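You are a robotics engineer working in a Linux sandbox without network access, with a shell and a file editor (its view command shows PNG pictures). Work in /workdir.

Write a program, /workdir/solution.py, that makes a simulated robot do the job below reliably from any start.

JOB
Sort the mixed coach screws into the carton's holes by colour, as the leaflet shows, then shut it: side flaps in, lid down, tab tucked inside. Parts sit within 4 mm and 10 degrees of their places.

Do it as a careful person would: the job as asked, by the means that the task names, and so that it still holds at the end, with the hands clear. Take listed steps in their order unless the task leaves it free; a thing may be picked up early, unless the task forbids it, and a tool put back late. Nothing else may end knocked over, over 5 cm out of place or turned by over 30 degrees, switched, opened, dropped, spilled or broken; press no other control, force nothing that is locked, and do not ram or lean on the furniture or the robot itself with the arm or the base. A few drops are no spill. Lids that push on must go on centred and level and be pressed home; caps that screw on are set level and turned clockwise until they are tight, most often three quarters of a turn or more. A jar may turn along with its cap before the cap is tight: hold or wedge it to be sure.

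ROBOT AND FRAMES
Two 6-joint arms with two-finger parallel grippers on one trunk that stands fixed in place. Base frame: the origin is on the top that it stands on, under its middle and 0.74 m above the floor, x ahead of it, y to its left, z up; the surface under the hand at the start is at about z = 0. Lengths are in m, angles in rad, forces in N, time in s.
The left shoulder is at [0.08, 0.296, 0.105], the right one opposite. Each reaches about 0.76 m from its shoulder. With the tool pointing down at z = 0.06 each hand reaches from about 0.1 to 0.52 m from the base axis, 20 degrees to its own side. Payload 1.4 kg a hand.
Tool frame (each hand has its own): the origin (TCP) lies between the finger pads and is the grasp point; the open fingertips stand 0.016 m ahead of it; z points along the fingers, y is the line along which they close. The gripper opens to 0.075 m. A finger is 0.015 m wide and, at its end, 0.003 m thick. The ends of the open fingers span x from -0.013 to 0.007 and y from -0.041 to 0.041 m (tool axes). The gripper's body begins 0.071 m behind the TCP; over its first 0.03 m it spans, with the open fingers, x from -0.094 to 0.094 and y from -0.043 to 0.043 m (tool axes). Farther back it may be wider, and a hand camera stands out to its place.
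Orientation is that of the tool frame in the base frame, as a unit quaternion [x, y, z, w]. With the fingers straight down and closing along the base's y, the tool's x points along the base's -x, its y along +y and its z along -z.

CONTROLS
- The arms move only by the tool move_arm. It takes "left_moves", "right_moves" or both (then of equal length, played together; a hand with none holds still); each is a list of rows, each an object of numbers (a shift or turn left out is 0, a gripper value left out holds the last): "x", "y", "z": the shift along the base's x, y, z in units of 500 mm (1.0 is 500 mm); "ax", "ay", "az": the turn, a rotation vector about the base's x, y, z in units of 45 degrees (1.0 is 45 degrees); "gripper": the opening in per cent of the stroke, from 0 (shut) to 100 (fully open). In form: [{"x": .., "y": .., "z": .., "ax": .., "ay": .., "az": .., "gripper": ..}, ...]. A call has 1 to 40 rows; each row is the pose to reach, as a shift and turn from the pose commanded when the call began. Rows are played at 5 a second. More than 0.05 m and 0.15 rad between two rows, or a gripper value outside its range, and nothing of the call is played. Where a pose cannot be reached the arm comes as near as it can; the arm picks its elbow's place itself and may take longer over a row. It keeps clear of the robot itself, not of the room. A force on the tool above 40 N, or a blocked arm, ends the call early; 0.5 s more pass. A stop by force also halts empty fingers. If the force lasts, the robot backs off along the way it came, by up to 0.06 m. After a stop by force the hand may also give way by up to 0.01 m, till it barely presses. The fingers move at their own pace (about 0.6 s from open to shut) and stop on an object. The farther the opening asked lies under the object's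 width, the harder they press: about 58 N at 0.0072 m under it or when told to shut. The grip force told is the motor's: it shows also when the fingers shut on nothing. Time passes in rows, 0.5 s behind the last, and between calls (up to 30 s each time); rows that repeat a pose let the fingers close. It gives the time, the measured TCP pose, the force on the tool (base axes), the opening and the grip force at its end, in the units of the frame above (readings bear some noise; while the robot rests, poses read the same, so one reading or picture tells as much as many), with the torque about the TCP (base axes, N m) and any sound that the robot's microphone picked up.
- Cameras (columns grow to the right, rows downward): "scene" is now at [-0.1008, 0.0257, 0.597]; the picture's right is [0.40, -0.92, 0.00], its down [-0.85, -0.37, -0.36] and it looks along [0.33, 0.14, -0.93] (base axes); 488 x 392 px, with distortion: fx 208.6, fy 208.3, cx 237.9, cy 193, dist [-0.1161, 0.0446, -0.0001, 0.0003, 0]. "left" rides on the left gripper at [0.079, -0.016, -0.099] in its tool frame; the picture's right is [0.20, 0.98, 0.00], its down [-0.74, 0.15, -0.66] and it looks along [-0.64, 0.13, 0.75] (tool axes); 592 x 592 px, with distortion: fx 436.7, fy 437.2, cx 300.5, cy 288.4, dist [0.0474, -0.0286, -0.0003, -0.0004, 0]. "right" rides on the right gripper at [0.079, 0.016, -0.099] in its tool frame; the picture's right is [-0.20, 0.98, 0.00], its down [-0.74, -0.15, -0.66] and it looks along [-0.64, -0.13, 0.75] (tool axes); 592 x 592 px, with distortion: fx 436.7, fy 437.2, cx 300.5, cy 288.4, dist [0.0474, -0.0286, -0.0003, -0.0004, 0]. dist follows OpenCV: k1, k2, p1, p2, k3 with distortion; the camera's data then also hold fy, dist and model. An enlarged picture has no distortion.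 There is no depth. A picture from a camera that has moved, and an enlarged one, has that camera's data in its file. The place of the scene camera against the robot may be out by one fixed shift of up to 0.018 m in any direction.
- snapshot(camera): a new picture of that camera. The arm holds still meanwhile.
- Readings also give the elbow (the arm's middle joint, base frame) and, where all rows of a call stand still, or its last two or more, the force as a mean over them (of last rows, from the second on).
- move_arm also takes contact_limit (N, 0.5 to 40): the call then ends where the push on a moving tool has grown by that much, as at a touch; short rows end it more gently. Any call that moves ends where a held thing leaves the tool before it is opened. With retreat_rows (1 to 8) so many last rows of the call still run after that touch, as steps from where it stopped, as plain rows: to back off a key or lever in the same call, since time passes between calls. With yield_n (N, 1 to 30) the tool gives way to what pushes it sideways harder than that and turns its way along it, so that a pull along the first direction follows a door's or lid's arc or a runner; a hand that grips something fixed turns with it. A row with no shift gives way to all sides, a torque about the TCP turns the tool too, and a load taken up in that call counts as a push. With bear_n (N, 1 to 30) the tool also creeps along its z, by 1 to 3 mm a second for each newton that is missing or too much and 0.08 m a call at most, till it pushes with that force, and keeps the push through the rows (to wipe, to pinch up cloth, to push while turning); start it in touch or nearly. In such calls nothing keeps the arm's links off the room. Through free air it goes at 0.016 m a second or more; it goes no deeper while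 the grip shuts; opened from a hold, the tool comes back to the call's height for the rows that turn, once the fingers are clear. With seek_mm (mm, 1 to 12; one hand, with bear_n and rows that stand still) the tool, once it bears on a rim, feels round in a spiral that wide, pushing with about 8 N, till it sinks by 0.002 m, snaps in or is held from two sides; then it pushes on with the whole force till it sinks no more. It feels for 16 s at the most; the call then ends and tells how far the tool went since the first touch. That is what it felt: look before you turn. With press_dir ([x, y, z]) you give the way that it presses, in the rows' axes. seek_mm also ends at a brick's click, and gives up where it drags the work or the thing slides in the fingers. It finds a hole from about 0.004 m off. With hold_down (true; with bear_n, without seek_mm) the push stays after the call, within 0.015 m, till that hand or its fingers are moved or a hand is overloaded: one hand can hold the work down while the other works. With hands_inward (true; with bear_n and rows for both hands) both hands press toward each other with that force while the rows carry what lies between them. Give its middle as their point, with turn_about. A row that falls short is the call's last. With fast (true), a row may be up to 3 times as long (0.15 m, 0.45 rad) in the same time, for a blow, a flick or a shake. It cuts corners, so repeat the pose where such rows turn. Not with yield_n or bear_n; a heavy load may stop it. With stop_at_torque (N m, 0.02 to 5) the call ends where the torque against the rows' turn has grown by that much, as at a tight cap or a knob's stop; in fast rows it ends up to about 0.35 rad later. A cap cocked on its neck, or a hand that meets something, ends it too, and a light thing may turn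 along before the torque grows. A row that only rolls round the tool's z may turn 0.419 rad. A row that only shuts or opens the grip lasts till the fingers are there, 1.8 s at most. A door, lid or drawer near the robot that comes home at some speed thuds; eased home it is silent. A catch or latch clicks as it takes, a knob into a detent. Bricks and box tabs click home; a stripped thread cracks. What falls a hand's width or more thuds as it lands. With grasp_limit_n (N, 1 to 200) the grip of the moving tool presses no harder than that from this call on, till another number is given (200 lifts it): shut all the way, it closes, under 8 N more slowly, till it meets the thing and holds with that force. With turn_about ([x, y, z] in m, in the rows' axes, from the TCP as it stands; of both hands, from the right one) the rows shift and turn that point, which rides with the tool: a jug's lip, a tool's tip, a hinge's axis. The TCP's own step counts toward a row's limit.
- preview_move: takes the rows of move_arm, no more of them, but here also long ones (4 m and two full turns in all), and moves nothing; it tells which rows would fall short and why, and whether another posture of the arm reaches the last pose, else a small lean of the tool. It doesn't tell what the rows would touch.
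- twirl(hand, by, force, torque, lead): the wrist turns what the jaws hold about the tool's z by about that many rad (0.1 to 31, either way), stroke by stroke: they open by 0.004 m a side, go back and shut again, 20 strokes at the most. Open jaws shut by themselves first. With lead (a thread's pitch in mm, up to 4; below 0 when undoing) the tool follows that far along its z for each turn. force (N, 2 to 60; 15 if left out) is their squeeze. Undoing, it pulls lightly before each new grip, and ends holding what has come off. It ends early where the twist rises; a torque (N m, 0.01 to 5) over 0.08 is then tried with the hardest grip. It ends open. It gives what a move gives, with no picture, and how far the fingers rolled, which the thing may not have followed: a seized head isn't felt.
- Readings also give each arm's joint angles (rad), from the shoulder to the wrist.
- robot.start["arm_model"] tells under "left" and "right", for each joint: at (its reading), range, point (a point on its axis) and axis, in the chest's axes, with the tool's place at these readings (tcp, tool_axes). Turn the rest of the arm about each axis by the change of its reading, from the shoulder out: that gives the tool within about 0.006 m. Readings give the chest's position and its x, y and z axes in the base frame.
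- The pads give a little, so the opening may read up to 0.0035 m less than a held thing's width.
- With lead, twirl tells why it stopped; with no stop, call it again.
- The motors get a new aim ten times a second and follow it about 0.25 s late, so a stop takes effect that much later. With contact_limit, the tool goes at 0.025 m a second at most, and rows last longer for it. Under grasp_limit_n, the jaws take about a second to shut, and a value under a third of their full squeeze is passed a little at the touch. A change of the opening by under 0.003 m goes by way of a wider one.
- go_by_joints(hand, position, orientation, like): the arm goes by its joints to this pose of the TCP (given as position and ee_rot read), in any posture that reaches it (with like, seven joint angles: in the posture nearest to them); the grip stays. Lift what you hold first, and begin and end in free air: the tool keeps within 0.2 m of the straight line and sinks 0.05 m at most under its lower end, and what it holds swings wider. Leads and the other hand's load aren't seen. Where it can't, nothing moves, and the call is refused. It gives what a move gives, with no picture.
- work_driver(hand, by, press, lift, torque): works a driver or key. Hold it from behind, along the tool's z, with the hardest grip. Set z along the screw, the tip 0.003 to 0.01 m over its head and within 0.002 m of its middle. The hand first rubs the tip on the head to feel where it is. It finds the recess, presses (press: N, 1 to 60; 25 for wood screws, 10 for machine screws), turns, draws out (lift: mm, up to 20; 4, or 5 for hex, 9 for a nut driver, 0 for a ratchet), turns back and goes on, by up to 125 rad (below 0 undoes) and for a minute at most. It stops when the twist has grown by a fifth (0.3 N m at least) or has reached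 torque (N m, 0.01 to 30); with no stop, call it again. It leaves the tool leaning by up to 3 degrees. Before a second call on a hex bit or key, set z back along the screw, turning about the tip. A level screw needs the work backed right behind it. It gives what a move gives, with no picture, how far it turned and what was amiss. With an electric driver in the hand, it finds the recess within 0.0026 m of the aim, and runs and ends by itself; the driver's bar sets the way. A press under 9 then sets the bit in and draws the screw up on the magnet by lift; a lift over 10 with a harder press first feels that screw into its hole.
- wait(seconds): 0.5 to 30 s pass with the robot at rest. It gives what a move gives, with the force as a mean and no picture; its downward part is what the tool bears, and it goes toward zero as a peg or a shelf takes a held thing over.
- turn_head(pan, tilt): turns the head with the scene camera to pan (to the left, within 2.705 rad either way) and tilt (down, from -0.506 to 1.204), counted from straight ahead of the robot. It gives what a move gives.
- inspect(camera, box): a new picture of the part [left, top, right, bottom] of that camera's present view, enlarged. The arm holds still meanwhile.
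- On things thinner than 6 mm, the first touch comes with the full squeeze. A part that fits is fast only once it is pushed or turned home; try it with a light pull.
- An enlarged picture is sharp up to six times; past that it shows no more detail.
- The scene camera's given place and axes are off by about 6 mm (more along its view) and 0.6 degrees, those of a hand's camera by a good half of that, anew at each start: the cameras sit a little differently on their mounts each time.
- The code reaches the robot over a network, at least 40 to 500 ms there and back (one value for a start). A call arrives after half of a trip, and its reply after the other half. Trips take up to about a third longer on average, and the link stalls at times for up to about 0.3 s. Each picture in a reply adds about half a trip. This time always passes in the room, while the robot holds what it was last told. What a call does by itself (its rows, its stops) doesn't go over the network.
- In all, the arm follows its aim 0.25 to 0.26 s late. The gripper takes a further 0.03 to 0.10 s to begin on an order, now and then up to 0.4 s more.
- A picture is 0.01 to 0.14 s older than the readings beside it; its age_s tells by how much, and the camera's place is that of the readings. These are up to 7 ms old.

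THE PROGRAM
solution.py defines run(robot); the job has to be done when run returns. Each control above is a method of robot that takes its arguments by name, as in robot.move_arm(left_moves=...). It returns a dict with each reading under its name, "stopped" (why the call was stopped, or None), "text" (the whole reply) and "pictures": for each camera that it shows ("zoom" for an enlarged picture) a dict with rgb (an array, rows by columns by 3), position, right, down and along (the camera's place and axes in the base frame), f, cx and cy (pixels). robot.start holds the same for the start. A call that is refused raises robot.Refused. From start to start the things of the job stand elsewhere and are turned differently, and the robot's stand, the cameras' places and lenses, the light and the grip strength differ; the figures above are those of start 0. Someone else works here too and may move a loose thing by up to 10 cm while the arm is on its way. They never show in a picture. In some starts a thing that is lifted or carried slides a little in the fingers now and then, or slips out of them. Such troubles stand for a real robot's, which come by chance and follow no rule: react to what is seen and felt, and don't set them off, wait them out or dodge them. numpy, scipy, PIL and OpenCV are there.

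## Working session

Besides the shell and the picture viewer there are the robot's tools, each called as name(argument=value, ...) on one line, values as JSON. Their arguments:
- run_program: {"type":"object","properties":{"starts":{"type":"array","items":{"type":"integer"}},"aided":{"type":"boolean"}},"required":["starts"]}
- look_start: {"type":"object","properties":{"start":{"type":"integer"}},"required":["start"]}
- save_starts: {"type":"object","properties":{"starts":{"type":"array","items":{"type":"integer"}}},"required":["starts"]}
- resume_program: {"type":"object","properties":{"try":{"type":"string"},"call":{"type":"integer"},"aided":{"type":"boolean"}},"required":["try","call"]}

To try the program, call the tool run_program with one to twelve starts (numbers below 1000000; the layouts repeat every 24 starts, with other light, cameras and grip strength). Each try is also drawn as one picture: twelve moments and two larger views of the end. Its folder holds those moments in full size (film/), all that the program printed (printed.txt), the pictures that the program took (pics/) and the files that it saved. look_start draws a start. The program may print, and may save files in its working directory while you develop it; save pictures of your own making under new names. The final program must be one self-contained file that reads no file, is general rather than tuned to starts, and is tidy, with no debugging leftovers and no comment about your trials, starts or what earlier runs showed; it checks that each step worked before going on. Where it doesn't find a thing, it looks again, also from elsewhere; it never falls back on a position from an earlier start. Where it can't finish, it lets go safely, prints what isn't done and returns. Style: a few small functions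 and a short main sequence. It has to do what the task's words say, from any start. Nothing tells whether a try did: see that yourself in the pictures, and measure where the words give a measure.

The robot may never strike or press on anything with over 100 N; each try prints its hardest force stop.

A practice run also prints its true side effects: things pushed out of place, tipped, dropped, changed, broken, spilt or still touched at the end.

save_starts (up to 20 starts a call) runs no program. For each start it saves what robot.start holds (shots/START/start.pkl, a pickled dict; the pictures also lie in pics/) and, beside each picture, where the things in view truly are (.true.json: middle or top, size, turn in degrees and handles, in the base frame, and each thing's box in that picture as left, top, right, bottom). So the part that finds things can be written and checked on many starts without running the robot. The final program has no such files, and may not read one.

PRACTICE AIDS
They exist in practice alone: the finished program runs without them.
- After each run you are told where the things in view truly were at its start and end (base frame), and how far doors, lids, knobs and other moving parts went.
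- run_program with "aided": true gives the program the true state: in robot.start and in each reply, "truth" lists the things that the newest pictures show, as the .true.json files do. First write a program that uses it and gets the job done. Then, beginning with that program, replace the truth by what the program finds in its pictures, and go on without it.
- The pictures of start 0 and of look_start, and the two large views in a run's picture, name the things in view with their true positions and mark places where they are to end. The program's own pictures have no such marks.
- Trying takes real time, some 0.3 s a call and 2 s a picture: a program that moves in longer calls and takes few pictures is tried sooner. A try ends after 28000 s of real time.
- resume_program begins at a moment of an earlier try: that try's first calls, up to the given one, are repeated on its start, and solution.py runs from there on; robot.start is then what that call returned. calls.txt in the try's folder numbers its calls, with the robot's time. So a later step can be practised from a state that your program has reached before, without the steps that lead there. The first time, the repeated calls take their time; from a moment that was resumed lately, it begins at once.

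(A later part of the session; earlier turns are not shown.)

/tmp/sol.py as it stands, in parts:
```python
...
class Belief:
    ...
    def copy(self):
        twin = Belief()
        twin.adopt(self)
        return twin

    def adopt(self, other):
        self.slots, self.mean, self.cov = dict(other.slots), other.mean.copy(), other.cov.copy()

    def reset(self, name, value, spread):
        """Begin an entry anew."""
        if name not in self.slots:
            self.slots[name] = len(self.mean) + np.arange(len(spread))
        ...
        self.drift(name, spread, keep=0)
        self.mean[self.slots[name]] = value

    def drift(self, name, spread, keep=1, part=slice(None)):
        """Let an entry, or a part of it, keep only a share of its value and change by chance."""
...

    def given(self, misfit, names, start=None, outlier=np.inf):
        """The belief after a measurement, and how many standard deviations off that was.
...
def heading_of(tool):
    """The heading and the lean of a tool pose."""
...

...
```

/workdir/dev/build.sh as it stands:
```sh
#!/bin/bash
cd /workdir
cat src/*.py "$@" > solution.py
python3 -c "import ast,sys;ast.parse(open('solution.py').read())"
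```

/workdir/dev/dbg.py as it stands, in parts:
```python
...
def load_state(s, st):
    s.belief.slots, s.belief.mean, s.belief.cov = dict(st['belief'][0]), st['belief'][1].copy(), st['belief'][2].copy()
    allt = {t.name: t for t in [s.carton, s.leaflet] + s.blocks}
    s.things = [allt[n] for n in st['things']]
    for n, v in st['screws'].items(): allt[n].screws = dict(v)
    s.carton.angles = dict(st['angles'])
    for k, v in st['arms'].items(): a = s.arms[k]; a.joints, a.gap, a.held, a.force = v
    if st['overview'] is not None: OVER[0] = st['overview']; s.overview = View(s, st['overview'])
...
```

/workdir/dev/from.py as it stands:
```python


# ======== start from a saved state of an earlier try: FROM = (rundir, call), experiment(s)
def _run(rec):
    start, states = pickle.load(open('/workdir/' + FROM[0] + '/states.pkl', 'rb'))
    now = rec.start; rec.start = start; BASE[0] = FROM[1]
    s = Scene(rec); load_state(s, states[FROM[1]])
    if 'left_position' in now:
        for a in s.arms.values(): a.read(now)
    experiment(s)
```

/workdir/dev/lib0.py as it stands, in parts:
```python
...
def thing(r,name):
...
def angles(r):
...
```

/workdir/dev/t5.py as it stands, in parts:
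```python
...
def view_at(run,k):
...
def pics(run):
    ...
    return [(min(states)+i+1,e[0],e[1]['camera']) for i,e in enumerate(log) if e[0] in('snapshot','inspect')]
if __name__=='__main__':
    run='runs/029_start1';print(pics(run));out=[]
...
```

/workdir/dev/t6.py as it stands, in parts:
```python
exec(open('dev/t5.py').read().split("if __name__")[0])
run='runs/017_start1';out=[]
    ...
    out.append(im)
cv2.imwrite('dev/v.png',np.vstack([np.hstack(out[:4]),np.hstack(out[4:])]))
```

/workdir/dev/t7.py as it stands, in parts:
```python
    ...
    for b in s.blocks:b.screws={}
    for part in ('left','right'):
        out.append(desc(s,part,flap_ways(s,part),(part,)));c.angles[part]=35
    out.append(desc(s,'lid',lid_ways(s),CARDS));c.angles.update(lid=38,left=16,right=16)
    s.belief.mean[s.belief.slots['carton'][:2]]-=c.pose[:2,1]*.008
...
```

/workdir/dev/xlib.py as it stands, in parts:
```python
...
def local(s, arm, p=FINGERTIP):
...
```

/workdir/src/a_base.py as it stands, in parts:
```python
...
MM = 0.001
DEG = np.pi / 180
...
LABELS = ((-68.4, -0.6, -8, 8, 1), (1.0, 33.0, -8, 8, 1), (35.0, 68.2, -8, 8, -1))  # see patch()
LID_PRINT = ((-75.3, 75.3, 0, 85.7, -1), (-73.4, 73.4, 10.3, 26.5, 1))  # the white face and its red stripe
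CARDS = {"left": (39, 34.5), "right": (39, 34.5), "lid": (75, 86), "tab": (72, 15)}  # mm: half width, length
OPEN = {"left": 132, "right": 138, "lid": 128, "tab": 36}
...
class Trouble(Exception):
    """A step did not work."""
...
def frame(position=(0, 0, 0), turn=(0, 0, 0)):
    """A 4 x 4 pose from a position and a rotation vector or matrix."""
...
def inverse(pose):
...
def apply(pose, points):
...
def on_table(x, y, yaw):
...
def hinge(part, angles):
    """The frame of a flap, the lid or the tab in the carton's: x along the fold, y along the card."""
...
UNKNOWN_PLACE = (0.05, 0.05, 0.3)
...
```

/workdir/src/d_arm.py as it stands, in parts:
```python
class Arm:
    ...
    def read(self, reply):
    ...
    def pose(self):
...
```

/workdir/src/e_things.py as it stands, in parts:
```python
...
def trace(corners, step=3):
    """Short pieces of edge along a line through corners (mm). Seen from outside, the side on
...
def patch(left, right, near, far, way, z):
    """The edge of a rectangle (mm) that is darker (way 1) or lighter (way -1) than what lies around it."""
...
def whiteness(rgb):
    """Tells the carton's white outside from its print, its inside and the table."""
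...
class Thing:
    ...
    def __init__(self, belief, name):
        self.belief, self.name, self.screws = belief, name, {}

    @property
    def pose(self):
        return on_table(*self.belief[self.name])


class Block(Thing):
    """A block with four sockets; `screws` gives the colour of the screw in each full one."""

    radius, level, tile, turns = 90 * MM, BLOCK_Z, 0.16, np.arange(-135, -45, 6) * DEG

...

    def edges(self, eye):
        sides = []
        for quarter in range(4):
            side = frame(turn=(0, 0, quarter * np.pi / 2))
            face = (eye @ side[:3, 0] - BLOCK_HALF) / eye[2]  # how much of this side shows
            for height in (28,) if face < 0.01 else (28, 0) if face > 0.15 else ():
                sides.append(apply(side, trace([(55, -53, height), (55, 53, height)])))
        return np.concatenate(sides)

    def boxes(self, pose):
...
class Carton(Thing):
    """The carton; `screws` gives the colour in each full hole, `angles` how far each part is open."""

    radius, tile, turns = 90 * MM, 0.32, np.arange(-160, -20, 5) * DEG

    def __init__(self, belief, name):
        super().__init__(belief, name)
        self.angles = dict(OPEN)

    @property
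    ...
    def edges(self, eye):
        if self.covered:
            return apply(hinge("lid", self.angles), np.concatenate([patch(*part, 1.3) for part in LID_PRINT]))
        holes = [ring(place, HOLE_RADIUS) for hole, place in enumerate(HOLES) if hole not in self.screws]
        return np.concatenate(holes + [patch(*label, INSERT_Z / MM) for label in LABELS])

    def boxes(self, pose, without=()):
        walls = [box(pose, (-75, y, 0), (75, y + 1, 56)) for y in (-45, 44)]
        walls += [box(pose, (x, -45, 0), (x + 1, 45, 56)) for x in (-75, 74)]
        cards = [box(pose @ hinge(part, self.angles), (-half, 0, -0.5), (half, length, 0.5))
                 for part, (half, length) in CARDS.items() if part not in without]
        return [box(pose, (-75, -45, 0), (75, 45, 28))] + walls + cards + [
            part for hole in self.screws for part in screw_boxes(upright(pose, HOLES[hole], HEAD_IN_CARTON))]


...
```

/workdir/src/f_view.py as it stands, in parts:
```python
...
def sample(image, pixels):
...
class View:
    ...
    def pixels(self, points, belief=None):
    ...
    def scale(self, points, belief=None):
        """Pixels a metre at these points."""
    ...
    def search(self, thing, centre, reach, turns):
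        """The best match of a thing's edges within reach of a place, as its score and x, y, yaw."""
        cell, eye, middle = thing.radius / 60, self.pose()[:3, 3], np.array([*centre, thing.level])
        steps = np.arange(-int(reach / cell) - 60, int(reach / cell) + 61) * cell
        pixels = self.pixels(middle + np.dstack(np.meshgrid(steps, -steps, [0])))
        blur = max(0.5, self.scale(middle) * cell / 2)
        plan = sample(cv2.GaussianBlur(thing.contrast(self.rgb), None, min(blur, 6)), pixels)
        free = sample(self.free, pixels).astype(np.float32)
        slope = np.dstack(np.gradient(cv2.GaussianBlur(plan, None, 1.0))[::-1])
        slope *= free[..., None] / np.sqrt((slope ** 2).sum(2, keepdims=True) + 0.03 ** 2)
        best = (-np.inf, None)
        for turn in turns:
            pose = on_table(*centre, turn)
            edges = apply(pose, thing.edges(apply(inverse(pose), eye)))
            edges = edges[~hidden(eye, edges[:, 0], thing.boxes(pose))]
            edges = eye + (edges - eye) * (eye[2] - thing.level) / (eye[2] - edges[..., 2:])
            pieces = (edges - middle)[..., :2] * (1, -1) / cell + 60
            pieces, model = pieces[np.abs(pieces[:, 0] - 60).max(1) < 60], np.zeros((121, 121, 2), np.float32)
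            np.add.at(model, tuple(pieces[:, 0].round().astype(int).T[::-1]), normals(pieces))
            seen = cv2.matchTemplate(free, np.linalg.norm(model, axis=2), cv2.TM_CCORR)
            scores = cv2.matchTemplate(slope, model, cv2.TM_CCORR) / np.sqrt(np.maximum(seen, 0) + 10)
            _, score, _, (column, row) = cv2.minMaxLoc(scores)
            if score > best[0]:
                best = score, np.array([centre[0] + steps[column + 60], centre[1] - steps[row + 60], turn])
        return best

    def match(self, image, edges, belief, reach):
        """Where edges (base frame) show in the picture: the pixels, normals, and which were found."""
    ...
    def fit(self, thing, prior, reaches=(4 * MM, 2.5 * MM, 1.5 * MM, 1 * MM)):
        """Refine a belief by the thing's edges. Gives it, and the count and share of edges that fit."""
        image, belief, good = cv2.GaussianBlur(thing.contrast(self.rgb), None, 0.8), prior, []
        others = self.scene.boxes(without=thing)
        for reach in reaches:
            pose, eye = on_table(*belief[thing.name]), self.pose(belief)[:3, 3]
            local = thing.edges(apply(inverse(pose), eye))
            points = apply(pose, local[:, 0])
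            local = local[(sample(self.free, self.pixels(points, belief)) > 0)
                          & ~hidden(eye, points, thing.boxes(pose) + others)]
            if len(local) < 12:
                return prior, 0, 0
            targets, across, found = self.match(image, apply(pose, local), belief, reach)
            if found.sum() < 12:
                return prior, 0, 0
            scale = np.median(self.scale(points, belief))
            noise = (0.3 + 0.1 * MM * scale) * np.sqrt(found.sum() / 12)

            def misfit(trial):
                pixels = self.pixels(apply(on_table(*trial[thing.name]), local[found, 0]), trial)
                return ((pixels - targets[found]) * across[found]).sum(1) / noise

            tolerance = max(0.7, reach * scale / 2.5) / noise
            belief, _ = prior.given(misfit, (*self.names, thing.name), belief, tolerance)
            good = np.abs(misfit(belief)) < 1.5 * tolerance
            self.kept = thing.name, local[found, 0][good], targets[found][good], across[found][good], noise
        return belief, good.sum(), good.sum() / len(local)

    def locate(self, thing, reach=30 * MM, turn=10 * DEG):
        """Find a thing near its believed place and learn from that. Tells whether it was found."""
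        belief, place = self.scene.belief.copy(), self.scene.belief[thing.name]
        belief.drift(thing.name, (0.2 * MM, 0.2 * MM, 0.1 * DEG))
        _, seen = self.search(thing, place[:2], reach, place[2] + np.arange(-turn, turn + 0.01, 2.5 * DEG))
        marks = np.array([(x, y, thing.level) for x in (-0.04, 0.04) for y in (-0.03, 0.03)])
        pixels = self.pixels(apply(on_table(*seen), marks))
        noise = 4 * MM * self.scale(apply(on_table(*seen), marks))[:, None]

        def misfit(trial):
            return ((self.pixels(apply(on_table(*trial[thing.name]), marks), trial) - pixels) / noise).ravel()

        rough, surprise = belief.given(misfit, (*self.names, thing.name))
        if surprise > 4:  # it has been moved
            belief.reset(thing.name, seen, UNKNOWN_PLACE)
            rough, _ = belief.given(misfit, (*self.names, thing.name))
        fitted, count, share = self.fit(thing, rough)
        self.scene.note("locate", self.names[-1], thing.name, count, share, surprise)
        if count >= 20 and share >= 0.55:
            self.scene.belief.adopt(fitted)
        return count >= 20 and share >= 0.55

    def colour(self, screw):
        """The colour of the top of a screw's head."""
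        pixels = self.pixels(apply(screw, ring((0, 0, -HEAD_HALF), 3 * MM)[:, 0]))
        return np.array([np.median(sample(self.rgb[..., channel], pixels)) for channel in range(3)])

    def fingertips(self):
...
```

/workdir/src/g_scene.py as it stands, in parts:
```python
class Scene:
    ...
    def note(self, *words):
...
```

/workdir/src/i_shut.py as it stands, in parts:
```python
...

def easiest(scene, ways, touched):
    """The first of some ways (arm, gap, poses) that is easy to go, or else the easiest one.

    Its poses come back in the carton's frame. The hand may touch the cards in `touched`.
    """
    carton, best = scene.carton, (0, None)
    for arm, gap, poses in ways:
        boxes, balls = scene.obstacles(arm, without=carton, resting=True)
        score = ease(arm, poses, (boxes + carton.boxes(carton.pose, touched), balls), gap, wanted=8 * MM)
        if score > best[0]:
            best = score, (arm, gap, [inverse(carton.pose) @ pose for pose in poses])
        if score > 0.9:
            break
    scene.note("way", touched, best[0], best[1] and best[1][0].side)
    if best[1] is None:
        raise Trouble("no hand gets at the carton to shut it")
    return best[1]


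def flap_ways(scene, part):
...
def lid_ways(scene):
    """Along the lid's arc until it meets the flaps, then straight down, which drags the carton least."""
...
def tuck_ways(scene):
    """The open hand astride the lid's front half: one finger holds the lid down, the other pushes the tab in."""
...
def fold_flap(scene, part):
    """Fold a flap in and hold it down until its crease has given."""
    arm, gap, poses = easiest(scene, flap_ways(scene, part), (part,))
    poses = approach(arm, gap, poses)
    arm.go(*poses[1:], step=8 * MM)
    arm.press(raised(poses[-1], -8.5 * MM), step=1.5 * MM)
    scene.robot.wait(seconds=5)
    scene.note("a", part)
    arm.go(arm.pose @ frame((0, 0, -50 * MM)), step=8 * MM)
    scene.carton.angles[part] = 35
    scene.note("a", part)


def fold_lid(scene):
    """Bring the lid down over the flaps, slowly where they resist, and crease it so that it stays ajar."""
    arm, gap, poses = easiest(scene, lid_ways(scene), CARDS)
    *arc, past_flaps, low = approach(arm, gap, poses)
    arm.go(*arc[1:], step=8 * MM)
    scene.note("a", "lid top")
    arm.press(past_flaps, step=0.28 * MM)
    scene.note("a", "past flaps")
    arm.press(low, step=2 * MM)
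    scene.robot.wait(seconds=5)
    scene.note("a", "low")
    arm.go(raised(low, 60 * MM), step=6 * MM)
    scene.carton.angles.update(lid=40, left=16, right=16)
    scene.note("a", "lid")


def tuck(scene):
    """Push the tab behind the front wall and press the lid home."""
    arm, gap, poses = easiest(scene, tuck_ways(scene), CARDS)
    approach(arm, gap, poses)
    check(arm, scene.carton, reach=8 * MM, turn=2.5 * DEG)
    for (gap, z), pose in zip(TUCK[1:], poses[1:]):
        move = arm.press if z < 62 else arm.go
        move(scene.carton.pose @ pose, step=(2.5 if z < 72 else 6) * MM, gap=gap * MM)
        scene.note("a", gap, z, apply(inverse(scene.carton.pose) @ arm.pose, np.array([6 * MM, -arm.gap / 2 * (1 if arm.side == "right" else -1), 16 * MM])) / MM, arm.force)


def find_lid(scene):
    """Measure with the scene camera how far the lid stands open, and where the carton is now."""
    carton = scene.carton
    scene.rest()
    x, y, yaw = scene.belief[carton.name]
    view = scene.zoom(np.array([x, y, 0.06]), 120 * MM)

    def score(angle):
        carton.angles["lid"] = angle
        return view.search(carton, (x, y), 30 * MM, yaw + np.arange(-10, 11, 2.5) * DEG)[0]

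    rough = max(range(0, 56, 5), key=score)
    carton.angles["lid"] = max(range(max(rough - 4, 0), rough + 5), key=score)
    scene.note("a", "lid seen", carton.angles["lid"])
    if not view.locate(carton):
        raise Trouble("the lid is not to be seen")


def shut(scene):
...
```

```bash
cd /workdir && cat > dev/ed.py <<'E'
def sub(f,a,b,n=1):
    f=f if '/' in f else '/workdir/src/'+next(x for x in sorted(__import__('os').listdir('/workdir/src')) if x.startswith(f))
    s=open(f).read(); assert a in s,(f,a); open(f,'w').write(s.replace(a,b,n))
E
python3 - <<'E'
exec(open('/workdir/dev/ed.py').read())
sub('i','def easiest(scene, ways, touched):','def easiest(scene, ways, avoided=()):')
sub('i',"Its poses come back in the carton's frame. The hand may touch the cards in `touched`.","Its poses come back in the carton's frame. Of the carton, only the boxes in `avoided` are in the way.")
sub('i','(boxes + carton.boxes(carton.pose, touched), balls)','([*boxes, *avoided], balls)')
sub('i','scene.note("way", touched, best[0], best[1] and best[1][0].side)','scene.note("way", "", best[0], best[1] and (best[1][0].side, heading_of(best[1][2][2])))')
sub('i','flap_ways(scene, part), (part,))','flap_ways(scene, part), scene.carton.boxes(scene.carton.pose, without=part))')
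sub('i','lid_ways(scene), CARDS)','lid_ways(scene))')
sub('i','tuck_ways(scene), CARDS)','tuck_ways(scene))')
sub('e','def boxes(self, pose, without=()):','def boxes(self, pose, without=None):')
sub('e','if part not in without]','if part != without]')
sub('dev/t7.py',"flap_ways(s,part),(part,))","flap_ways(s,part),c.boxes(c.pose,part))")
sub('dev/t7.py',"CARDS","()",9)
sub('dev/t7.py',"for part in ('left','right'):\n        out","for part in ('left','right'):\n        if 0:out")
sub('dev/t7.py',";c.angles[part]=35","\n        c.angles[part]=35")
E
cd /workdir; (python3 dev/t7.py $(seq 0 11) > /tmp/a.txt 2>&1 & python3 dev/t7.py $(seq 12 23) > /tmp/b.txt 2>&1; wait); cat /tmp/a.txt /tmp/b.txt
cat > dev/x1.py <<'E'
FROM = ('runs/017_start1', 205)
def experiment(s):
    shut(s)
E
dev/build.sh dev/dbg.py dev/from.py dev/x1.py
```

```text
0 [167. 138.] lid l1.0 n2 h0 l20 v0 0s | tuck r1.0 n1 h180 l25 v0 0s
1 [123.  13.] lid r1.0 n1 h180 l20 v0 0s | tuck r1.0 n3 h180 l35 v0 0s
2 [170. 185.] lid l1.0 n2 h0 l20 v0 0s | tuck r1.0 n1 h180 l25 v0 0s
3 [182. 146.] lid l1.0 n2 h0 l20 v0 0s | tuck r1.0 n1 h-180 l25 v0 0s
4 [175. 137.] lid l1.0 n2 h0 l20 v0 0s | tuck r1.0 n1 h180 l25 v0 0s
5 [207.  52.] lid r1.0 n1 h180 l20 v0 0s | tuck r1.0 n1 h180 l25 v0 0s
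6 [198. 179.] lid r1.0 n3 h180 l32 v0 0s | tuck r1.0 n1 h180 l25 v0 0s
7 [205. 131.] lid l1.0 n2 h0 l20 v0 0s | tuck r1.0 n1 h-180 l25 v0 0s
8 [138. 112.] lid r1.0 n1 h-180 l20 v0 0s | tuck r1.0 n1 h-180 l25 v0 0s
9 [152. 156.] lid r1.0 n1 h180 l20 v0 0s | tuck r1.0 n1 h180 l25 v0 0s
10 [179. 148.] lid l1.0 n2 h0 l20 v0 0s | tuck r1.0 n1 h180 l25 v0 0s
11 [140.  41.] lid r1.0 n1 h-180 l20 v0 0s | tuck r1.0 n1 h180 l25 v0 0s
12 [129.  66.] lid r1.0 n1 h180 l20 v0 0s | tuck r1.0 n1 h180 l25 v0 0s
13 [159. 110.] lid r1.0 n1 h-180 l20 v0 0s | tuck r1.0 n1 h-180 l25 v0 0s
14 [116.  96.] lid r0.9 n1 h180 l20 v0 0s | tuck r1.0 n1 h180 l25 v0 0s
15 [170. 153.] lid l1.0 n2 h0 l20 v0 0s | tuck r1.0 n1 h180 l25 v0 0s
16 [193. 162.] lid l1.0 n2 h0 l20 v0 0s | tuck r1.0 n1 h-180 l25 v0 0s
17 [138. 104.] lid r1.0 n1 h-180 l20 v0 0s | tuck r1.0 n1 h180 l25 v0 0s
18 [173. 180.] lid r1.0 n3 h180 l32 v0 0s | tuck r1.0 n1 h-180 l25 v0 0s
19 [180.  28.] lid r0.9 n1 h180 l20 v0 0s | tuck r1.0 n1 h180 l25 v0 0s
20 [112.  92.] lid r1.0 n1 h180 l20 v0 0s | tuck r1.0 n1 h180 l25 v0 0s
21 [123.  69.] lid r1.0 n1 h-180 l20 v0 0s | tuck r1.0 n1 h-180 l25 v0 0s
22 [140. 112.] lid r1.0 n1 h180 l20 v0 0s | tuck r1.0 n1 h180 l25 v0 0s
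23 [176. 108.] lid r1.0 n1 h-180 l20 v0 0s | tuck r1.0 n1 h-180 l25 v0 0s
```

resume_program(try="runs/017_start1", call=205, aided=true)

```text
start 1: the program ran to its end; ended at 432 s after 29 calls; force stops 0; side effects: none; picture: runs/030_start1/film.png
truly, at the start (base frame, m): coach screw carton middle [0.131, 0.016, 0.028], turned -71.0 degrees; yellow coach screw middle [0.171, 0.312, 0.029], turned -53.0 degrees; yellow coach screw middle [0.241, 0.303, 0.029], turned -53.0 degrees; yellow coach screw middle [0.189, -0.247, 0.029], turned -78.0 degrees; yellow coach screw middle [0.227, -0.188, 0.029], turned -78.0 degrees; black coach screw middle [0.202, 0.272, 0.029], turned -53.0 degrees; black coach screw middle [0.238, -0.237, 0.029], turned -78.0 degrees; zinc coach screw middle [0.211, 0.342, 0.029], turned -53.0 degrees; zinc coach screw middle [0.178, -0.199, 0.029], turned -78.0 degrees; leaflet middle [0.428, 0.382, 0.133], turned -88.0 degrees; screw block middle [0.206, 0.307, 0.014], turned -53.0 degrees; screw block middle [0.208, -0.218, 0.014], turned -78.0 degrees; coach screw carton tab middle [0.222, 0.047, 0.132], turned to 36.0 degrees (shut 5.0, open 100.0); coach screw carton lid middle [0.199, 0.039, 0.092], turned to 128.0 degrees (shut 0.0, open 200.0); left coach screw carton flap middle [0.102, 0.097, 0.069], turned to 132.0 degrees (shut 0.0, open 200.0); right coach screw carton flap middle [0.159, -0.067, 0.068], turned to 138.0 degrees (shut 0.0, open 200.0)
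truly, at the end (base frame, m): coach screw carton middle [0.132, 0.013, 0.028], turned -71.0 degrees; yellow coach screw middle [0.097, 0.055, 0.027], turned 169.0 degrees; yellow coach screw middle [0.134, 0.067, 0.027], turned 169.0 degrees; yellow coach screw middle [0.108, 0.023, 0.027], turned -71.0 degrees; yellow coach screw middle [0.145, 0.036, 0.027], turned -11.0 degrees; black coach screw middle [0.156, 0.003, 0.027], turned 169.0 degrees; black coach screw middle [0.118, -0.01, 0.027], turned -11.0 degrees; zinc coach screw middle [0.129, -0.043, 0.027], turned 169.0 degrees; zinc coach screw middle [0.168, -0.029, 0.027], turned -11.0 degrees; leaflet middle [0.428, 0.382, 0.133], turned -88.0 degrees; screw block middle [0.206, 0.307, 0.014], turned -53.0 degrees; screw block middle [0.207, -0.218, 0.014], turned -78.0 degrees; right coach screw carton flap middle [0.151, -0.043, 0.06], turned to 14.0 degrees (shut 0.0, open 200.0)
truly, parts that move: coach screw carton tab turns from 5 (shut) to 100 (open) degrees: 36 at the start, 35.4 to 36 on the way, 35.4 at the end; coach screw carton lid turns from 0 (shut) to 200 (open) degrees: 128 at the start, 12.7 to 129.7 on the way, 34.8 at the end; left coach screw carton flap turns from 0 (shut) to 200 (open) degrees: 132 at the start, -0 to 132.1 on the way, 14 at the end; right coach screw carton flap turns from 0 (shut) to 200 (open) degrees: 138 at the start, -0 to 138.1 on the way, 14 at the end
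~~~~~~^^^
  File "solution.py", line 1253, in experiment
    shut(s)
    ~~~~^^^
  File "solution.py", line 1141, in shut
    find_lid(scene)
    ~~~~~~~~^^^^^^^
  File "solution.py", line 1133, in find_lid
    raise Trouble("the lid is not to be seen")
<run_path>.Trouble: the lid is not to be seen
```

```bash
cd /workdir && cut -c1-200 runs/030_start1/notes.txt | head -20; python3 - <<'E'
exec(open('dev/t5.py').read().split("if __name__")[0])
run='runs/030_start1';P=pics(run);print(P)
s,v,_=view_at(run,P[-1][0]);c=s.carton;x,y,yaw=s.belief['carton']
for a in range(0,56,5):
    c.angles['lid']=a;print(a,v.search(c,(x,y),30*MM,yaw+np.arange(-10,11,2.5)*DEG))
c.angles['lid']=35
im=cv2.resize(v.rgb.astype(np.uint8)[...,::-1],None,fx=2,fy=2)
for p in v.pixels(apply(c.pose,c.edges(None)[:,0])):cv2.circle(im,(int(p[0]*2+1),int(p[1]*2+1)),2,(0,255,0),-1)
w=whiteness(v.rgb);w=cv2.resize(np.clip((w-2.5)*80,0,255).astype(np.uint8),None,fx=2,fy=2)
cv2.imwrite('dev/v.png',np.hstack([im,np.dstack([w]*3)]))
E
```

```text
#205 t0 way  1 [left [-86 15]]
#208 t340 locate left carton 95 1 0.596 prior err [-5.51  0.36] -0.2
   TEXT heard: thud
#212 t354 a left C[132  13] -71.0 L -0.0 R 138.1 lid 129.4 tab 36.0
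#213 t356 a left C[132  13] -71.0 L 35.1 R 138.1 lid 129.5 tab 36.0
#213 t356 way  1 [right [94 15]]
#217 t369 locate right carton 92 0.979 0.821 prior err [-6.31 -0.66] -0.3
   TEXT heard: thud
#221 t383 a right C[132  13] -71.0 L 35.3 R -0.0 lid 129.7 tab 36.0
#222 t385 a right C[132  13] -71.0 L 35.3 R 35.1 lid 129.7 tab 36.0
#222 t385 way  1 [right [180 20]]
#225 t390 locate right carton 65 0.97 0.696 prior err [-5.75 -0.45] -0.2
#227 t398 a lid top C[132  13] -71.0 L 35.2 R 35.1 lid 60.9 tab 35.4
#229 t414 a past flaps C[132  13] -71.0 L 23.1 R 23.1 lid 50.0 tab 35.4
#231 t425 a low C[132  13] -71.0 L 5.6 R 5.6 lid 12.7 tab 35.4
#232 t427 a lid C[132  13] -71.0 L 14.0 R 14.0 lid 34.8 tab 35.4
#234 t432 a lid seen 21 C[132  13] -71.0 R 14.0
#234 t432 locate scene camera carton 132 0.502 2.14 prior err [-6.25 -0.3 ] -0.2
Traceback (most recent call last):
  File "solution.py", line 1236, in run
[(208, 'snapshot', 'left'), (217, 'snapshot', 'right'), (225, 'snapshot', 'right'), (234, 'inspect', 'scene')]
0 (8.934313774108887, array([ 0.13,  0.01, -1.24]))
5 (8.507654190063477, array([ 0.13,  0.01, -1.24]))
10 (9.265848159790039, array([ 0.13,  0.01, -1.24]))
15 (11.22128963470459, array([ 0.13,  0.01, -1.24]))
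20 (13.071881294250488, array([ 0.13,  0.01, -1.24]))
25 (11.106917381286621, array([ 0.13,  0.01, -1.24]))
30 (11.6686372756958, array([ 0.13,  0.01, -1.24]))
35 (12.33005428314209, array([ 0.13,  0.01, -1.24]))
40 (11.50643253326416, array([ 0.13,  0.01, -1.24]))
45 (8.478423118591309, array([ 0.13,  0.01, -1.24]))
50 (9.469623565673828, array([ 0.11,  0.01, -1.24]))
55 (6.64484167098999, array([ 0.11,  0.01, -1.24]))
```

View /workdir/dev/v.png

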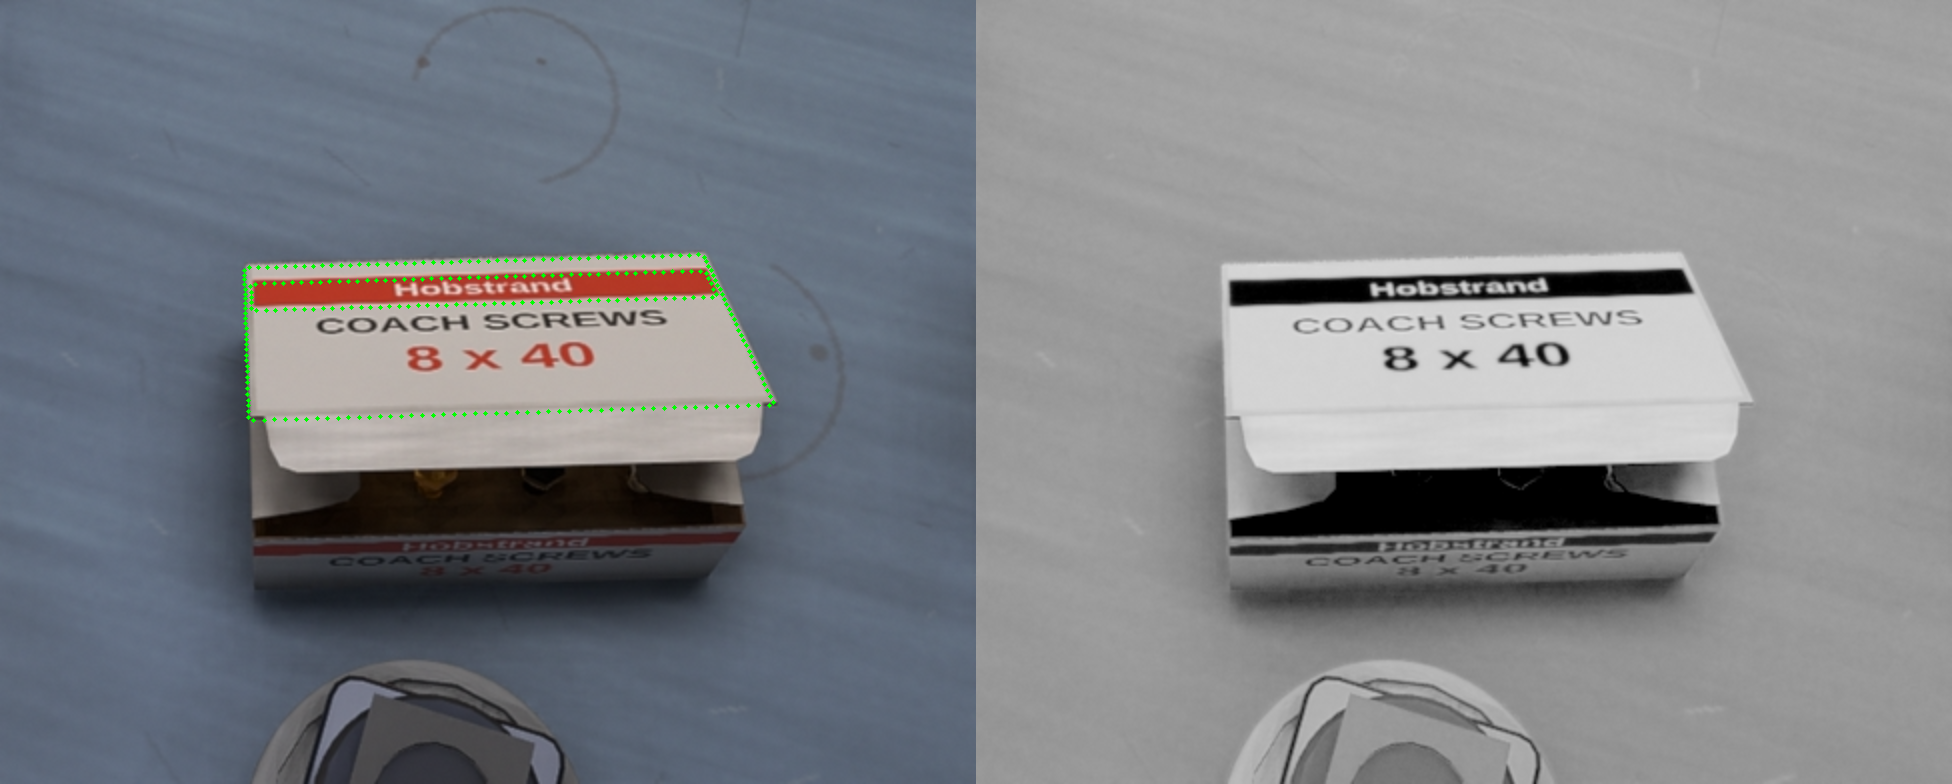

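```bash
cd /workdir && python3 - <<'E'
exec(open('dev/t5.py').read().split("if __name__")[0])
out=[]
for run,k,lid,tab in (('runs/030_start1',234,34.8,35.4),('runs/026_start1',251,36,33.6),('runs/026_start1',249,36,33.6)):
    s,v,_=view_at(run,k);c=s.carton;c.angles.update(lid=lid,tab=tab)
    print(v.locate(c))
    for part,rng in (('tab',np.arange(-3,24,.25)),('lid',np.arange(-5,92,.25))):
        g=np.dstack(np.meshgrid(np.arange(-85,85,.25),rng,[1.3 if part=='lid' else 0.6]))*MM
        px=v.pixels(apply(c.pose@hinge(part,c.angles),g));w=sample(whiteness(v.rgb),px)
        pr=np.median(w[:,100:200],1);d=np.gradient(ndimage.gaussian_filter1d(pr,1.5))
        print(part,[(rng[i],round(float(d[i]),3)) for i in range(1,len(d)-1) if abs(d[i])>.012 and abs(d[i])>=abs(d[i-1]) and abs(d[i])>abs(d[i+1])])
        out.append(np.dstack([sample(v.rgb[...,ch],px) for ch in (2,1,0)]).astype(np.uint8))
cv2.imwrite('dev/v.png',np.hstack([np.vstack(out[i:i+2][::-1]) for i in (0,2,4)]))
E
```

```text
#0 t0 locate scene camera carton 219 0.823 1.35
True
tab [(np.float64(-2.25), -0.019), (np.float64(-0.75), 0.029), (np.float64(15.25), -0.366), (np.float64(20.75), 0.013), (np.float64(22.75), 0.03)]
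lid [(np.float64(0.25), 0.052), (np.float64(11.0), -0.243), (np.float64(26.0), 0.262), (np.float64(35.75), -0.048), (np.float64(37.0), 0.059), (np.float64(38.25), -0.058), (np.float64(39.75), 0.029), (np.float64(41.75), -0.05), (np.float64(43.0), 0.067), (np.float64(82.75), -0.014), (np.float64(86.25), 0.021)]
#0 t0 locate right carton 187 0.786 1.59
True
tab [(np.float64(-2.0), -0.025), (np.float64(-0.5), 0.036), (np.float64(15.5), -0.411), (np.float64(17.75), 0.015), (np.float64(19.0), -0.025), (np.float64(21.25), 0.063), (np.float64(22.25), -0.068)]
lid [(np.float64(0.75), 0.055), (np.float64(11.0), -0.178), (np.float64(26.5), 0.203), (np.float64(36.0), -0.039), (np.float64(37.5), 0.022), (np.float64(38.75), -0.036), (np.float64(40.25), 0.03), (np.float64(42.0), -0.044), (np.float64(43.25), 0.07), (np.float64(83.5), -0.015), (np.float64(85.5), -0.013), (np.float64(87.0), 0.027)]
#0 t0 locate right carton 185 0.781 1.44
True
tab [(np.float64(-2.25), -0.016), (np.float64(-0.75), 0.038), (np.float64(15.25), -0.148), (np.float64(20.0), 0.013), (np.float64(23.25), 0.013)]
lid [(np.float64(-1.5), 0.019), (np.float64(0.25), 0.083), (np.float64(10.5), -0.317), (np.float64(26.25), 0.349), (np.float64(35.5), -0.055), (np.float64(36.75), 0.043), (np.float64(38.25), -0.056), (np.float64(40.0), 0.05), (np.float64(41.5), -0.061), (np.float64(42.75), 0.058), (np.float64(83.0), -0.02), (np.float64(84.75), -0.015), (np.float64(86.25), 0.038)]
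```

```bash
cd /workdir && python3 - <<'E'
exec(open('/workdir/dev/ed.py').read())
sub('a','''LID_PRINT = ((-75.3, 75.3, 0, 85.7, -1), (-73.4, 73.4, 10.3, 26.5, 1))  # the white face and its red stripe
''','''LID_STRIPE = (-73.4, 73.4, 10.5, 26.3, 1)
AJAR = 8  # from this angle of the lid on, the tab is above the rim
''')
sub('a','"tab": (72, 15)','"tab": (72, 15.3)')
sub('e','''            return apply(hinge("lid", self.angles), np.concatenate([patch(*part, 1.3) for part in LID_PRINT]))
''','''            rim = trace([(75.3, 84, 1.3), (75.3, 0, 1.3), (-75.3, 0, 1.3), (-75.3, 84, 1.3)])
            part = "lid" if self.angles["lid"] < AJAR else "tab"
            front = trace([(-62, CARDS[part][1], 1), (62, CARDS[part][1], 1)])
            return np.concatenate([apply(hinge("lid", self.angles), np.concatenate([rim, patch(*LID_STRIPE, 1.3)])),
                                   apply(hinge(part, self.angles), front)])
''')
E
python3 - <<'E'
exec(open('dev/t5.py').read().split("if __name__")[0])
for run,k in (('runs/030_start1',234),('runs/026_start1',253),('runs/029_start1',284)):
    s,v,_=view_at(run,k);c=s.carton;x,y,yaw=s.belief['carton'];o=[]
    for a in range(0,56,2):
        c.angles['lid']=a;c.angles['tab']=35;o.append(v.search(c,(x,y),30*MM,yaw+np.arange(-10,11,2.5)*DEG)[0])
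    print(np.round(o,1));c.angles['lid']=2*np.argmax(o);print(c.angles['lid'],v.locate(c))
E
cat > dev/x1.py <<'E'
FROM = ('runs/030_start1', 233)
def experiment(s):
    for _ in range(4):
        find_lid(s)
        if s.carton.angles["lid"] < 5: return
        tuck(s)
E
dev/build.sh dev/dbg.py dev/from.py dev/x1.py; tail -5 runs/030_start1/calls.txt | cut -c1-100
```

```text
[ 7.9  7.9  7.7  7.5  6.8  7.   7.2  7.2  7.5  8.8 10.  11.1 12.2 12.2 11.6 13.2 14.1 14.4 14.3 14.3 12.1 10.2 11.4 11.7 12.1 10.1  8.7  8.3]
#0 t0 locate scene camera carton 237 0.929 1.52
34 True
[ 8.2  8.   7.8  7.7  7.   7.3  7.4  7.6  7.6  8.   9.9 11.1 11.9 11.7 11.3 11.1 13.4 14.2 14.2 14.3 13.5 11.1 10.3 11.8 11.9 11.4  9.   8.3]
#0 t0 locate scene camera carton 214 0.839 0.678
38 True
[14.6 14.6 14.5 14.6 11.1 10.6 10.4 11.1 11.5 12.2 10.6 11.1 11.  11.1 10.6 11.1 11.  10.2  9.1  8.4  8.9  7.   9.2  8.5  7.2  5.   5.4  5. ]
#0 t0 locate scene camera carton 54 0.212 2.53
2 False
230 418.9 s move_arm
231 424.6 s wait
232 427.2 s move_arm
233 431.8 s move_arm
234 431.9 s inspect
```

```bash
cd /workdir && python3 - <<'E'
exec(open('/workdir/dev/ed.py').read())
sub('e','''        self.belief, self.name, self.screws = belief, name, {}

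    @property
    def pose(self):
        return on_table(*self.belief[self.name])
''','''        self.belief, self.name, self.screws = belief, name, {}
        self.names = (name,)  # the entries of the belief that the place of its edges depends on

    @property
    def pose(self):
        return on_table(*self.belief[self.name])

    def carrier(self, belief):
        """The frame, in the thing's own, that its edges are given in."""
        return np.eye(4)
''')
sub('e','''    """The carton; `screws` gives the colour in each full hole, `angles` how far each part is open."""''','''    """The carton; `screws` gives the colour in each full hole, `flaps` how far each flap is open."""''')
sub('e','''        self.angles = dict(OPEN)
''','''        self.names, self.flaps = (name, "lid"), {part: OPEN[part] for part in ("left", "right")}
        self.expect_lid(OPEN["lid"])

    def expect_lid(self, angle):
        self.belief.reset("lid", angle * DEG, [4 * DEG])

    @property
    def angles(self):
        return {**OPEN, **self.flaps, "lid": self.belief["lid"][0] / DEG}
''')
sub('e','''    def edges(self, eye):
        if self.covered:
''','''    def carrier(self, belief):
        return hinge("lid", {"lid": belief["lid"][0] / DEG}) if self.covered else np.eye(4)

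    def edges(self, eye):
        if self.covered:
''')
s=open('src/e_things.py').read();i=s.index('            part = "lid" if');j=s.index('        holes = [ring')
s=s[:i]+'''            front = trace([(-62, 85.7, 1.3), (62, 85.7, 1.3)] if self.angles["lid"] < AJAR else
                          [(-62, 95.6, -12), (62, 95.6, -12)])  # the lid's fold, or the tab's free edge
            return np.concatenate([rim, patch(*LID_STRIPE, 1.3), front])
'''+s[j:]
open('src/e_things.py','w').write(s)
sub('f','edges = apply(pose, thing.edges(apply(inverse(pose), eye)))','edges = apply(pose @ thing.carrier(self.scene.belief), thing.edges(apply(inverse(pose), eye)))')
sub('f','''            points = apply(pose, local[:, 0])
''','''            carrier = pose @ thing.carrier(belief)
            points = apply(carrier, local[:, 0])
''')
sub('f','self.match(image, apply(pose, local), belief, reach)','self.match(image, apply(carrier, local), belief, reach)')
sub('f','''                pixels = self.pixels(apply(on_table(*trial[thing.name]), local[found, 0]), trial)
''','''                pixels = self.pixels(apply(on_table(*trial[thing.name]) @ thing.carrier(trial), local[found, 0]), trial)
''')
sub('f','prior.given(misfit, (*self.names, thing.name), belief, tolerance)','prior.given(misfit, self.names + thing.names, belief, tolerance)')
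sub('f','''            self.kept = thing.name, local[found, 0][good], targets[found][good], across[found][good], noise
''','')
sub('i','scene.carton.angles[part] = 35','scene.carton.flaps[part] = 35')
sub('i','''    scene.carton.angles.update(lid=40, left=16, right=16)
''','''    scene.carton.expect_lid(40)
    scene.carton.flaps.update(left=0, right=0)
''')
sub('i','''        carton.angles["lid"] = angle
''','''        carton.expect_lid(angle)
''')
sub('i','''    rough = max(range(0, 56, 5), key=score)
    carton.angles["lid"] = max(range(max(rough - 4, 0), rough + 5), key=score)
    scene.note("a", "lid seen", carton.angles["lid"])
    if not view.locate(carton):
        raise Trouble("the lid is not to be seen")
''','''    carton.expect_lid(max((0, *range(AJAR + 2, 56, 3)), key=score))
    if not view.locate(carton):
        raise Trouble("the lid is not to be seen")
    scene.note("a", "lid seen", carton.angles["lid"])
''')
sub('dev/dbg.py',"    s.carton.angles = dict(st['angles'])\n","    s.carton.flaps = {k: st['angles'][k] for k in ('left', 'right')}\n    if 'lid' not in s.belief.slots: s.carton.expect_lid(st['angles']['lid'])\n")
sub('dev/t7.py',"c.angles[part]=35","c.flaps[part]=35")
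sub('dev/t7.py',"c.angles.update(lid=38,left=16,right=16)","c.expect_lid(38);c.flaps.update(left=0,right=0)")
E
python3 - <<'E'
exec(open('dev/t5.py').read().split("if __name__")[0])
for run,k in (('runs/030_start1',234),('runs/026_start1',253),('runs/029_start1',284),('runs/029_start1',282),('runs/029_start1',276),('runs/026_start1',249)):
  for off in (-4,0,4):
    s,v,_=view_at(run,k);c=s.carton;c.flaps.update(left=0,right=0)
    c.expect_lid(off+(0 if '029' in run else 35));print(v.locate(c),c.angles['lid'],s.belief['carton']*(1000,1000,57.3))
E
```

```text
#0 t0 locate scene camera carton 255 1 2.14
True 35.21364368648081 [126.78  12.52 -71.3 ]
#0 t0 locate scene camera carton 255 1 0.996
True 35.228110326392446 [126.75  12.57 -71.3 ]
#0 t0 locate scene camera carton 239 1 0
True 35.23662500471428 [126.73  12.68 -71.33]
#0 t0 locate scene camera carton 206 0.808 2.17
True 36.55903518071505 [118.88   9.22 -72.55]
#0 t0 locate scene camera carton 255 1 1.96
True 36.55985051094951 [118.87   9.1  -72.57]
#0 t0 locate scene camera carton 244 1 1.59
True 36.57007397795649 [118.85   9.18 -72.58]
#0 t0 locate scene camera carton 65 0.255 1.45
False -4.0 [130.34  17.38 -67.22]
#0 t0 locate scene camera carton 61 0.239 2.53
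False 0.0 [130.34  17.38 -67.22]
#0 t0 locate scene camera carton 59 0.234 2.79
False 4.0 [130.34  17.38 -67.22]
#0 t0 locate right carton 78 0.344 1.95
False -4.0 [130.34  17.38 -67.22]
#0 t0 locate right carton 73 0.322 1.1
False 0.0 [130.34  17.38 -67.22]
#0 t0 locate right carton 80 0.349 1.9
False 4.0 [130.34  17.38 -67.22]
#0 t0 locate right carton 64 0.327 2.74
False -4.0 [130.34  17.38 -67.22]
#0 t0 locate right carton 61 0.311 2.31
False 0.0 [130.34  17.38 -67.22]
#0 t0 locate right carton 37 0.257 2.04
False 4.0 [130.34  17.38 -67.22]
#0 t0 locate right carton 226 0.987 2.29
True 36.46100784054365 [117.94   9.79 -72.51]
#0 t0 locate right carton 226 0.987 0.699
True 36.57622099801455 [117.94   9.74 -72.51]
#0 t0 locate right carton 218 0.978 0.827
True 36.547394219984355 [117.95   9.77 -72.49]
```

```bash
cd /workdir && python3 - <<'E'
s=open('src/f_view.py').read();i=s.index('    def locate(');j=s.index('    def colour(')
s=s[:i]+'''    def locate(self, thing, reach=30 * MM, turn=10 * DEG):
        """Find a thing near its believed place and learn from that. Tells whether it was found."""
        place = self.scene.belief[thing.name]
        _, seen = self.search(thing, place[:2], reach, place[2] + np.arange(-turn, turn + 0.01, 2.5 * DEG))
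        marks = np.array([(x, y, thing.level) for x in (-0.04, 0.04) for y in (-0.03, 0.03)])
        pixels = self.pixels(apply(on_table(*seen), marks))
        noise = 4 * MM * self.scale(apply(on_table(*seen), marks))[:, None]

        def misfit(trial):
            return ((self.pixels(apply(on_table(*trial[thing.name]), marks), trial) - pixels) / noise).ravel()

        stayed, shifted = self.scene.belief.copy(), self.scene.belief.copy()
        stayed.drift(thing.name, (0.2 * MM, 0.2 * MM, 0.1 * DEG))
        shifted.reset(thing.name, seen, UNKNOWN_PLACE)
        fitted, count, share = None, 0, 0
        for belief in (stayed, shifted):
            rough, surprise = belief.given(misfit, (*self.names, thing.name))
            if surprise < 4 and share < 0.85:
                result = self.fit(thing, rough)
                self.scene.note("locate", self.names[-1], thing.name, *result[1:], surprise, "MOVED" * (belief is shifted))
                if result[1] > 1.15 * count:
                    fitted, count, share = result
        if count >= 20 and share >= 0.55:
            self.scene.belief.adopt(fitted)
        return count >= 20 and share >= 0.55

'''+s[j:]
open('src/f_view.py','w').write(s)
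E
python3 - <<'E'
exec(open('dev/t5.py').read().split("if __name__")[0])
for run,k in (('runs/029_start1',284),('runs/029_start1',282),('runs/029_start1',276)):
  for off in (0,4):
    s,v,_=view_at(run,k);c=s.carton;c.flaps.update(left=0,right=0)
    c.expect_lid(off+(0 if '029' in run else 35));print(v.locate(c),c.angles['lid'],s.belief['carton']*(1000,1000,57.3))
E
dev/build.sh dev/dbg.py dev/from.py dev/x1.py
```

```text
#0 t0 locate scene camera carton 61 0.239 2.53 
#0 t0 locate scene camera carton 254 0.996 0 MOVED
True -0.20371677885232448 [127.9   14.14 -70.55]
#0 t0 locate scene camera carton 59 0.234 2.79 
#0 t0 locate scene camera carton 207 1 0 MOVED
True 1.0488150691981553 [127.73  14.25 -70.59]
#0 t0 locate right carton 73 0.322 1.1 
#0 t0 locate right carton 221 1 1.02e-20 MOVED
True 0.10350223706306608 [128.09  13.83 -70.73]
#0 t0 locate right carton 80 0.349 1.9 
#0 t0 locate right carton 116 1 1.01e-20 MOVED
True 1.9345833438627134 [128.27  13.75 -70.64]
#0 t0 locate right carton 61 0.311 2.31 
#0 t0 locate right carton 193 1 9.46e-21 MOVED
True 0.09233432683540292 [127.22  14.32 -70.69]
#0 t0 locate right carton 37 0.257 2.04 
#0 t0 locate right carton 105 1 9.32e-21 MOVED
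True 3.6835614770846763 [127.35  13.47 -70.69]
```

resume_program(try="runs/030_start1", call=233, aided=true)

```text
start 1: the program ran to its end; ended at 548 s after 63 calls; force stops 0; side effects: none; picture: runs/031_start1/film.png
truly, at the start (base frame, m): coach screw carton middle [0.131, 0.016, 0.028], turned -71.0 degrees; yellow coach screw middle [0.171, 0.312, 0.029], turned -53.0 degrees; yellow coach screw middle [0.241, 0.303, 0.029], turned -53.0 degrees; yellow coach screw middle [0.189, -0.247, 0.029], turned -78.0 degrees; yellow coach screw middle [0.227, -0.188, 0.029], turned -78.0 degrees; black coach screw middle [0.202, 0.272, 0.029], turned -53.0 degrees; black coach screw middle [0.238, -0.237, 0.029], turned -78.0 degrees; zinc coach screw middle [0.211, 0.342, 0.029], turned -53.0 degrees; zinc coach screw middle [0.178, -0.199, 0.029], turned -78.0 degrees; leaflet middle [0.428, 0.382, 0.133], turned -88.0 degrees; screw block middle [0.206, 0.307, 0.014], turned -53.0 degrees; screw block middle [0.208, -0.218, 0.014], turned -78.0 degrees; coach screw carton tab middle [0.222, 0.047, 0.132], turned to 36.0 degrees (shut 5.0, open 100.0); coach screw carton lid middle [0.199, 0.039, 0.092], turned to 128.0 degrees (shut 0.0, open 200.0); left coach screw carton flap middle [0.102, 0.097, 0.069], turned to 132.0 degrees (shut 0.0, open 200.0); right coach screw carton flap middle [0.159, -0.067, 0.068], turned to 138.0 degrees (shut 0.0, open 200.0)
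truly, at the end (base frame, m): coach screw carton middle [0.135, 0.015, 0.028], turned -71.0 degrees; coach screw carton tab middle [0.096, 0.001, 0.086], turned to 40.7 degrees (shut 5.0, open 100.0); coach screw carton lid middle [0.14, 0.016, 0.074], turned to 21.0 degrees (shut 0.0, open 200.0); right coach screw carton flap middle [0.155, -0.04, 0.059], turned to 8.4 degrees (shut 0.0, open 200.0); left coach screw carton flap middle [0.116, 0.07, 0.059], turned to 8.4 degrees (shut 0.0, open 200.0); screw block middle [0.207, -0.218, 0.014], turned -78.0 degrees; leaflet middle [0.428, 0.382, 0.133], turned -88.0 degrees; screw block middle [0.206, 0.307, 0.014], turned -53.0 degrees
truly, parts that move: coach screw carton tab turns from 5 (shut) to 100 (open) degrees: 36 at the start, 24.2 to 62.7 on the way, 40.7 at the end; coach screw carton lid turns from 0 (shut) to 200 (open) degrees: 128 at the start, -0 to 129.7 on the way, 21 at the end; left coach screw carton flap turns from 0 (shut) to 200 (open) degrees: 132 at the start, -0 to 132.1 on the way, 8.4 at the end; right coach screw carton flap turns from 0 (shut) to 200 (open) degrees: 138 at the start, -0 to 138.1 on the way, 8.4 at the end
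```

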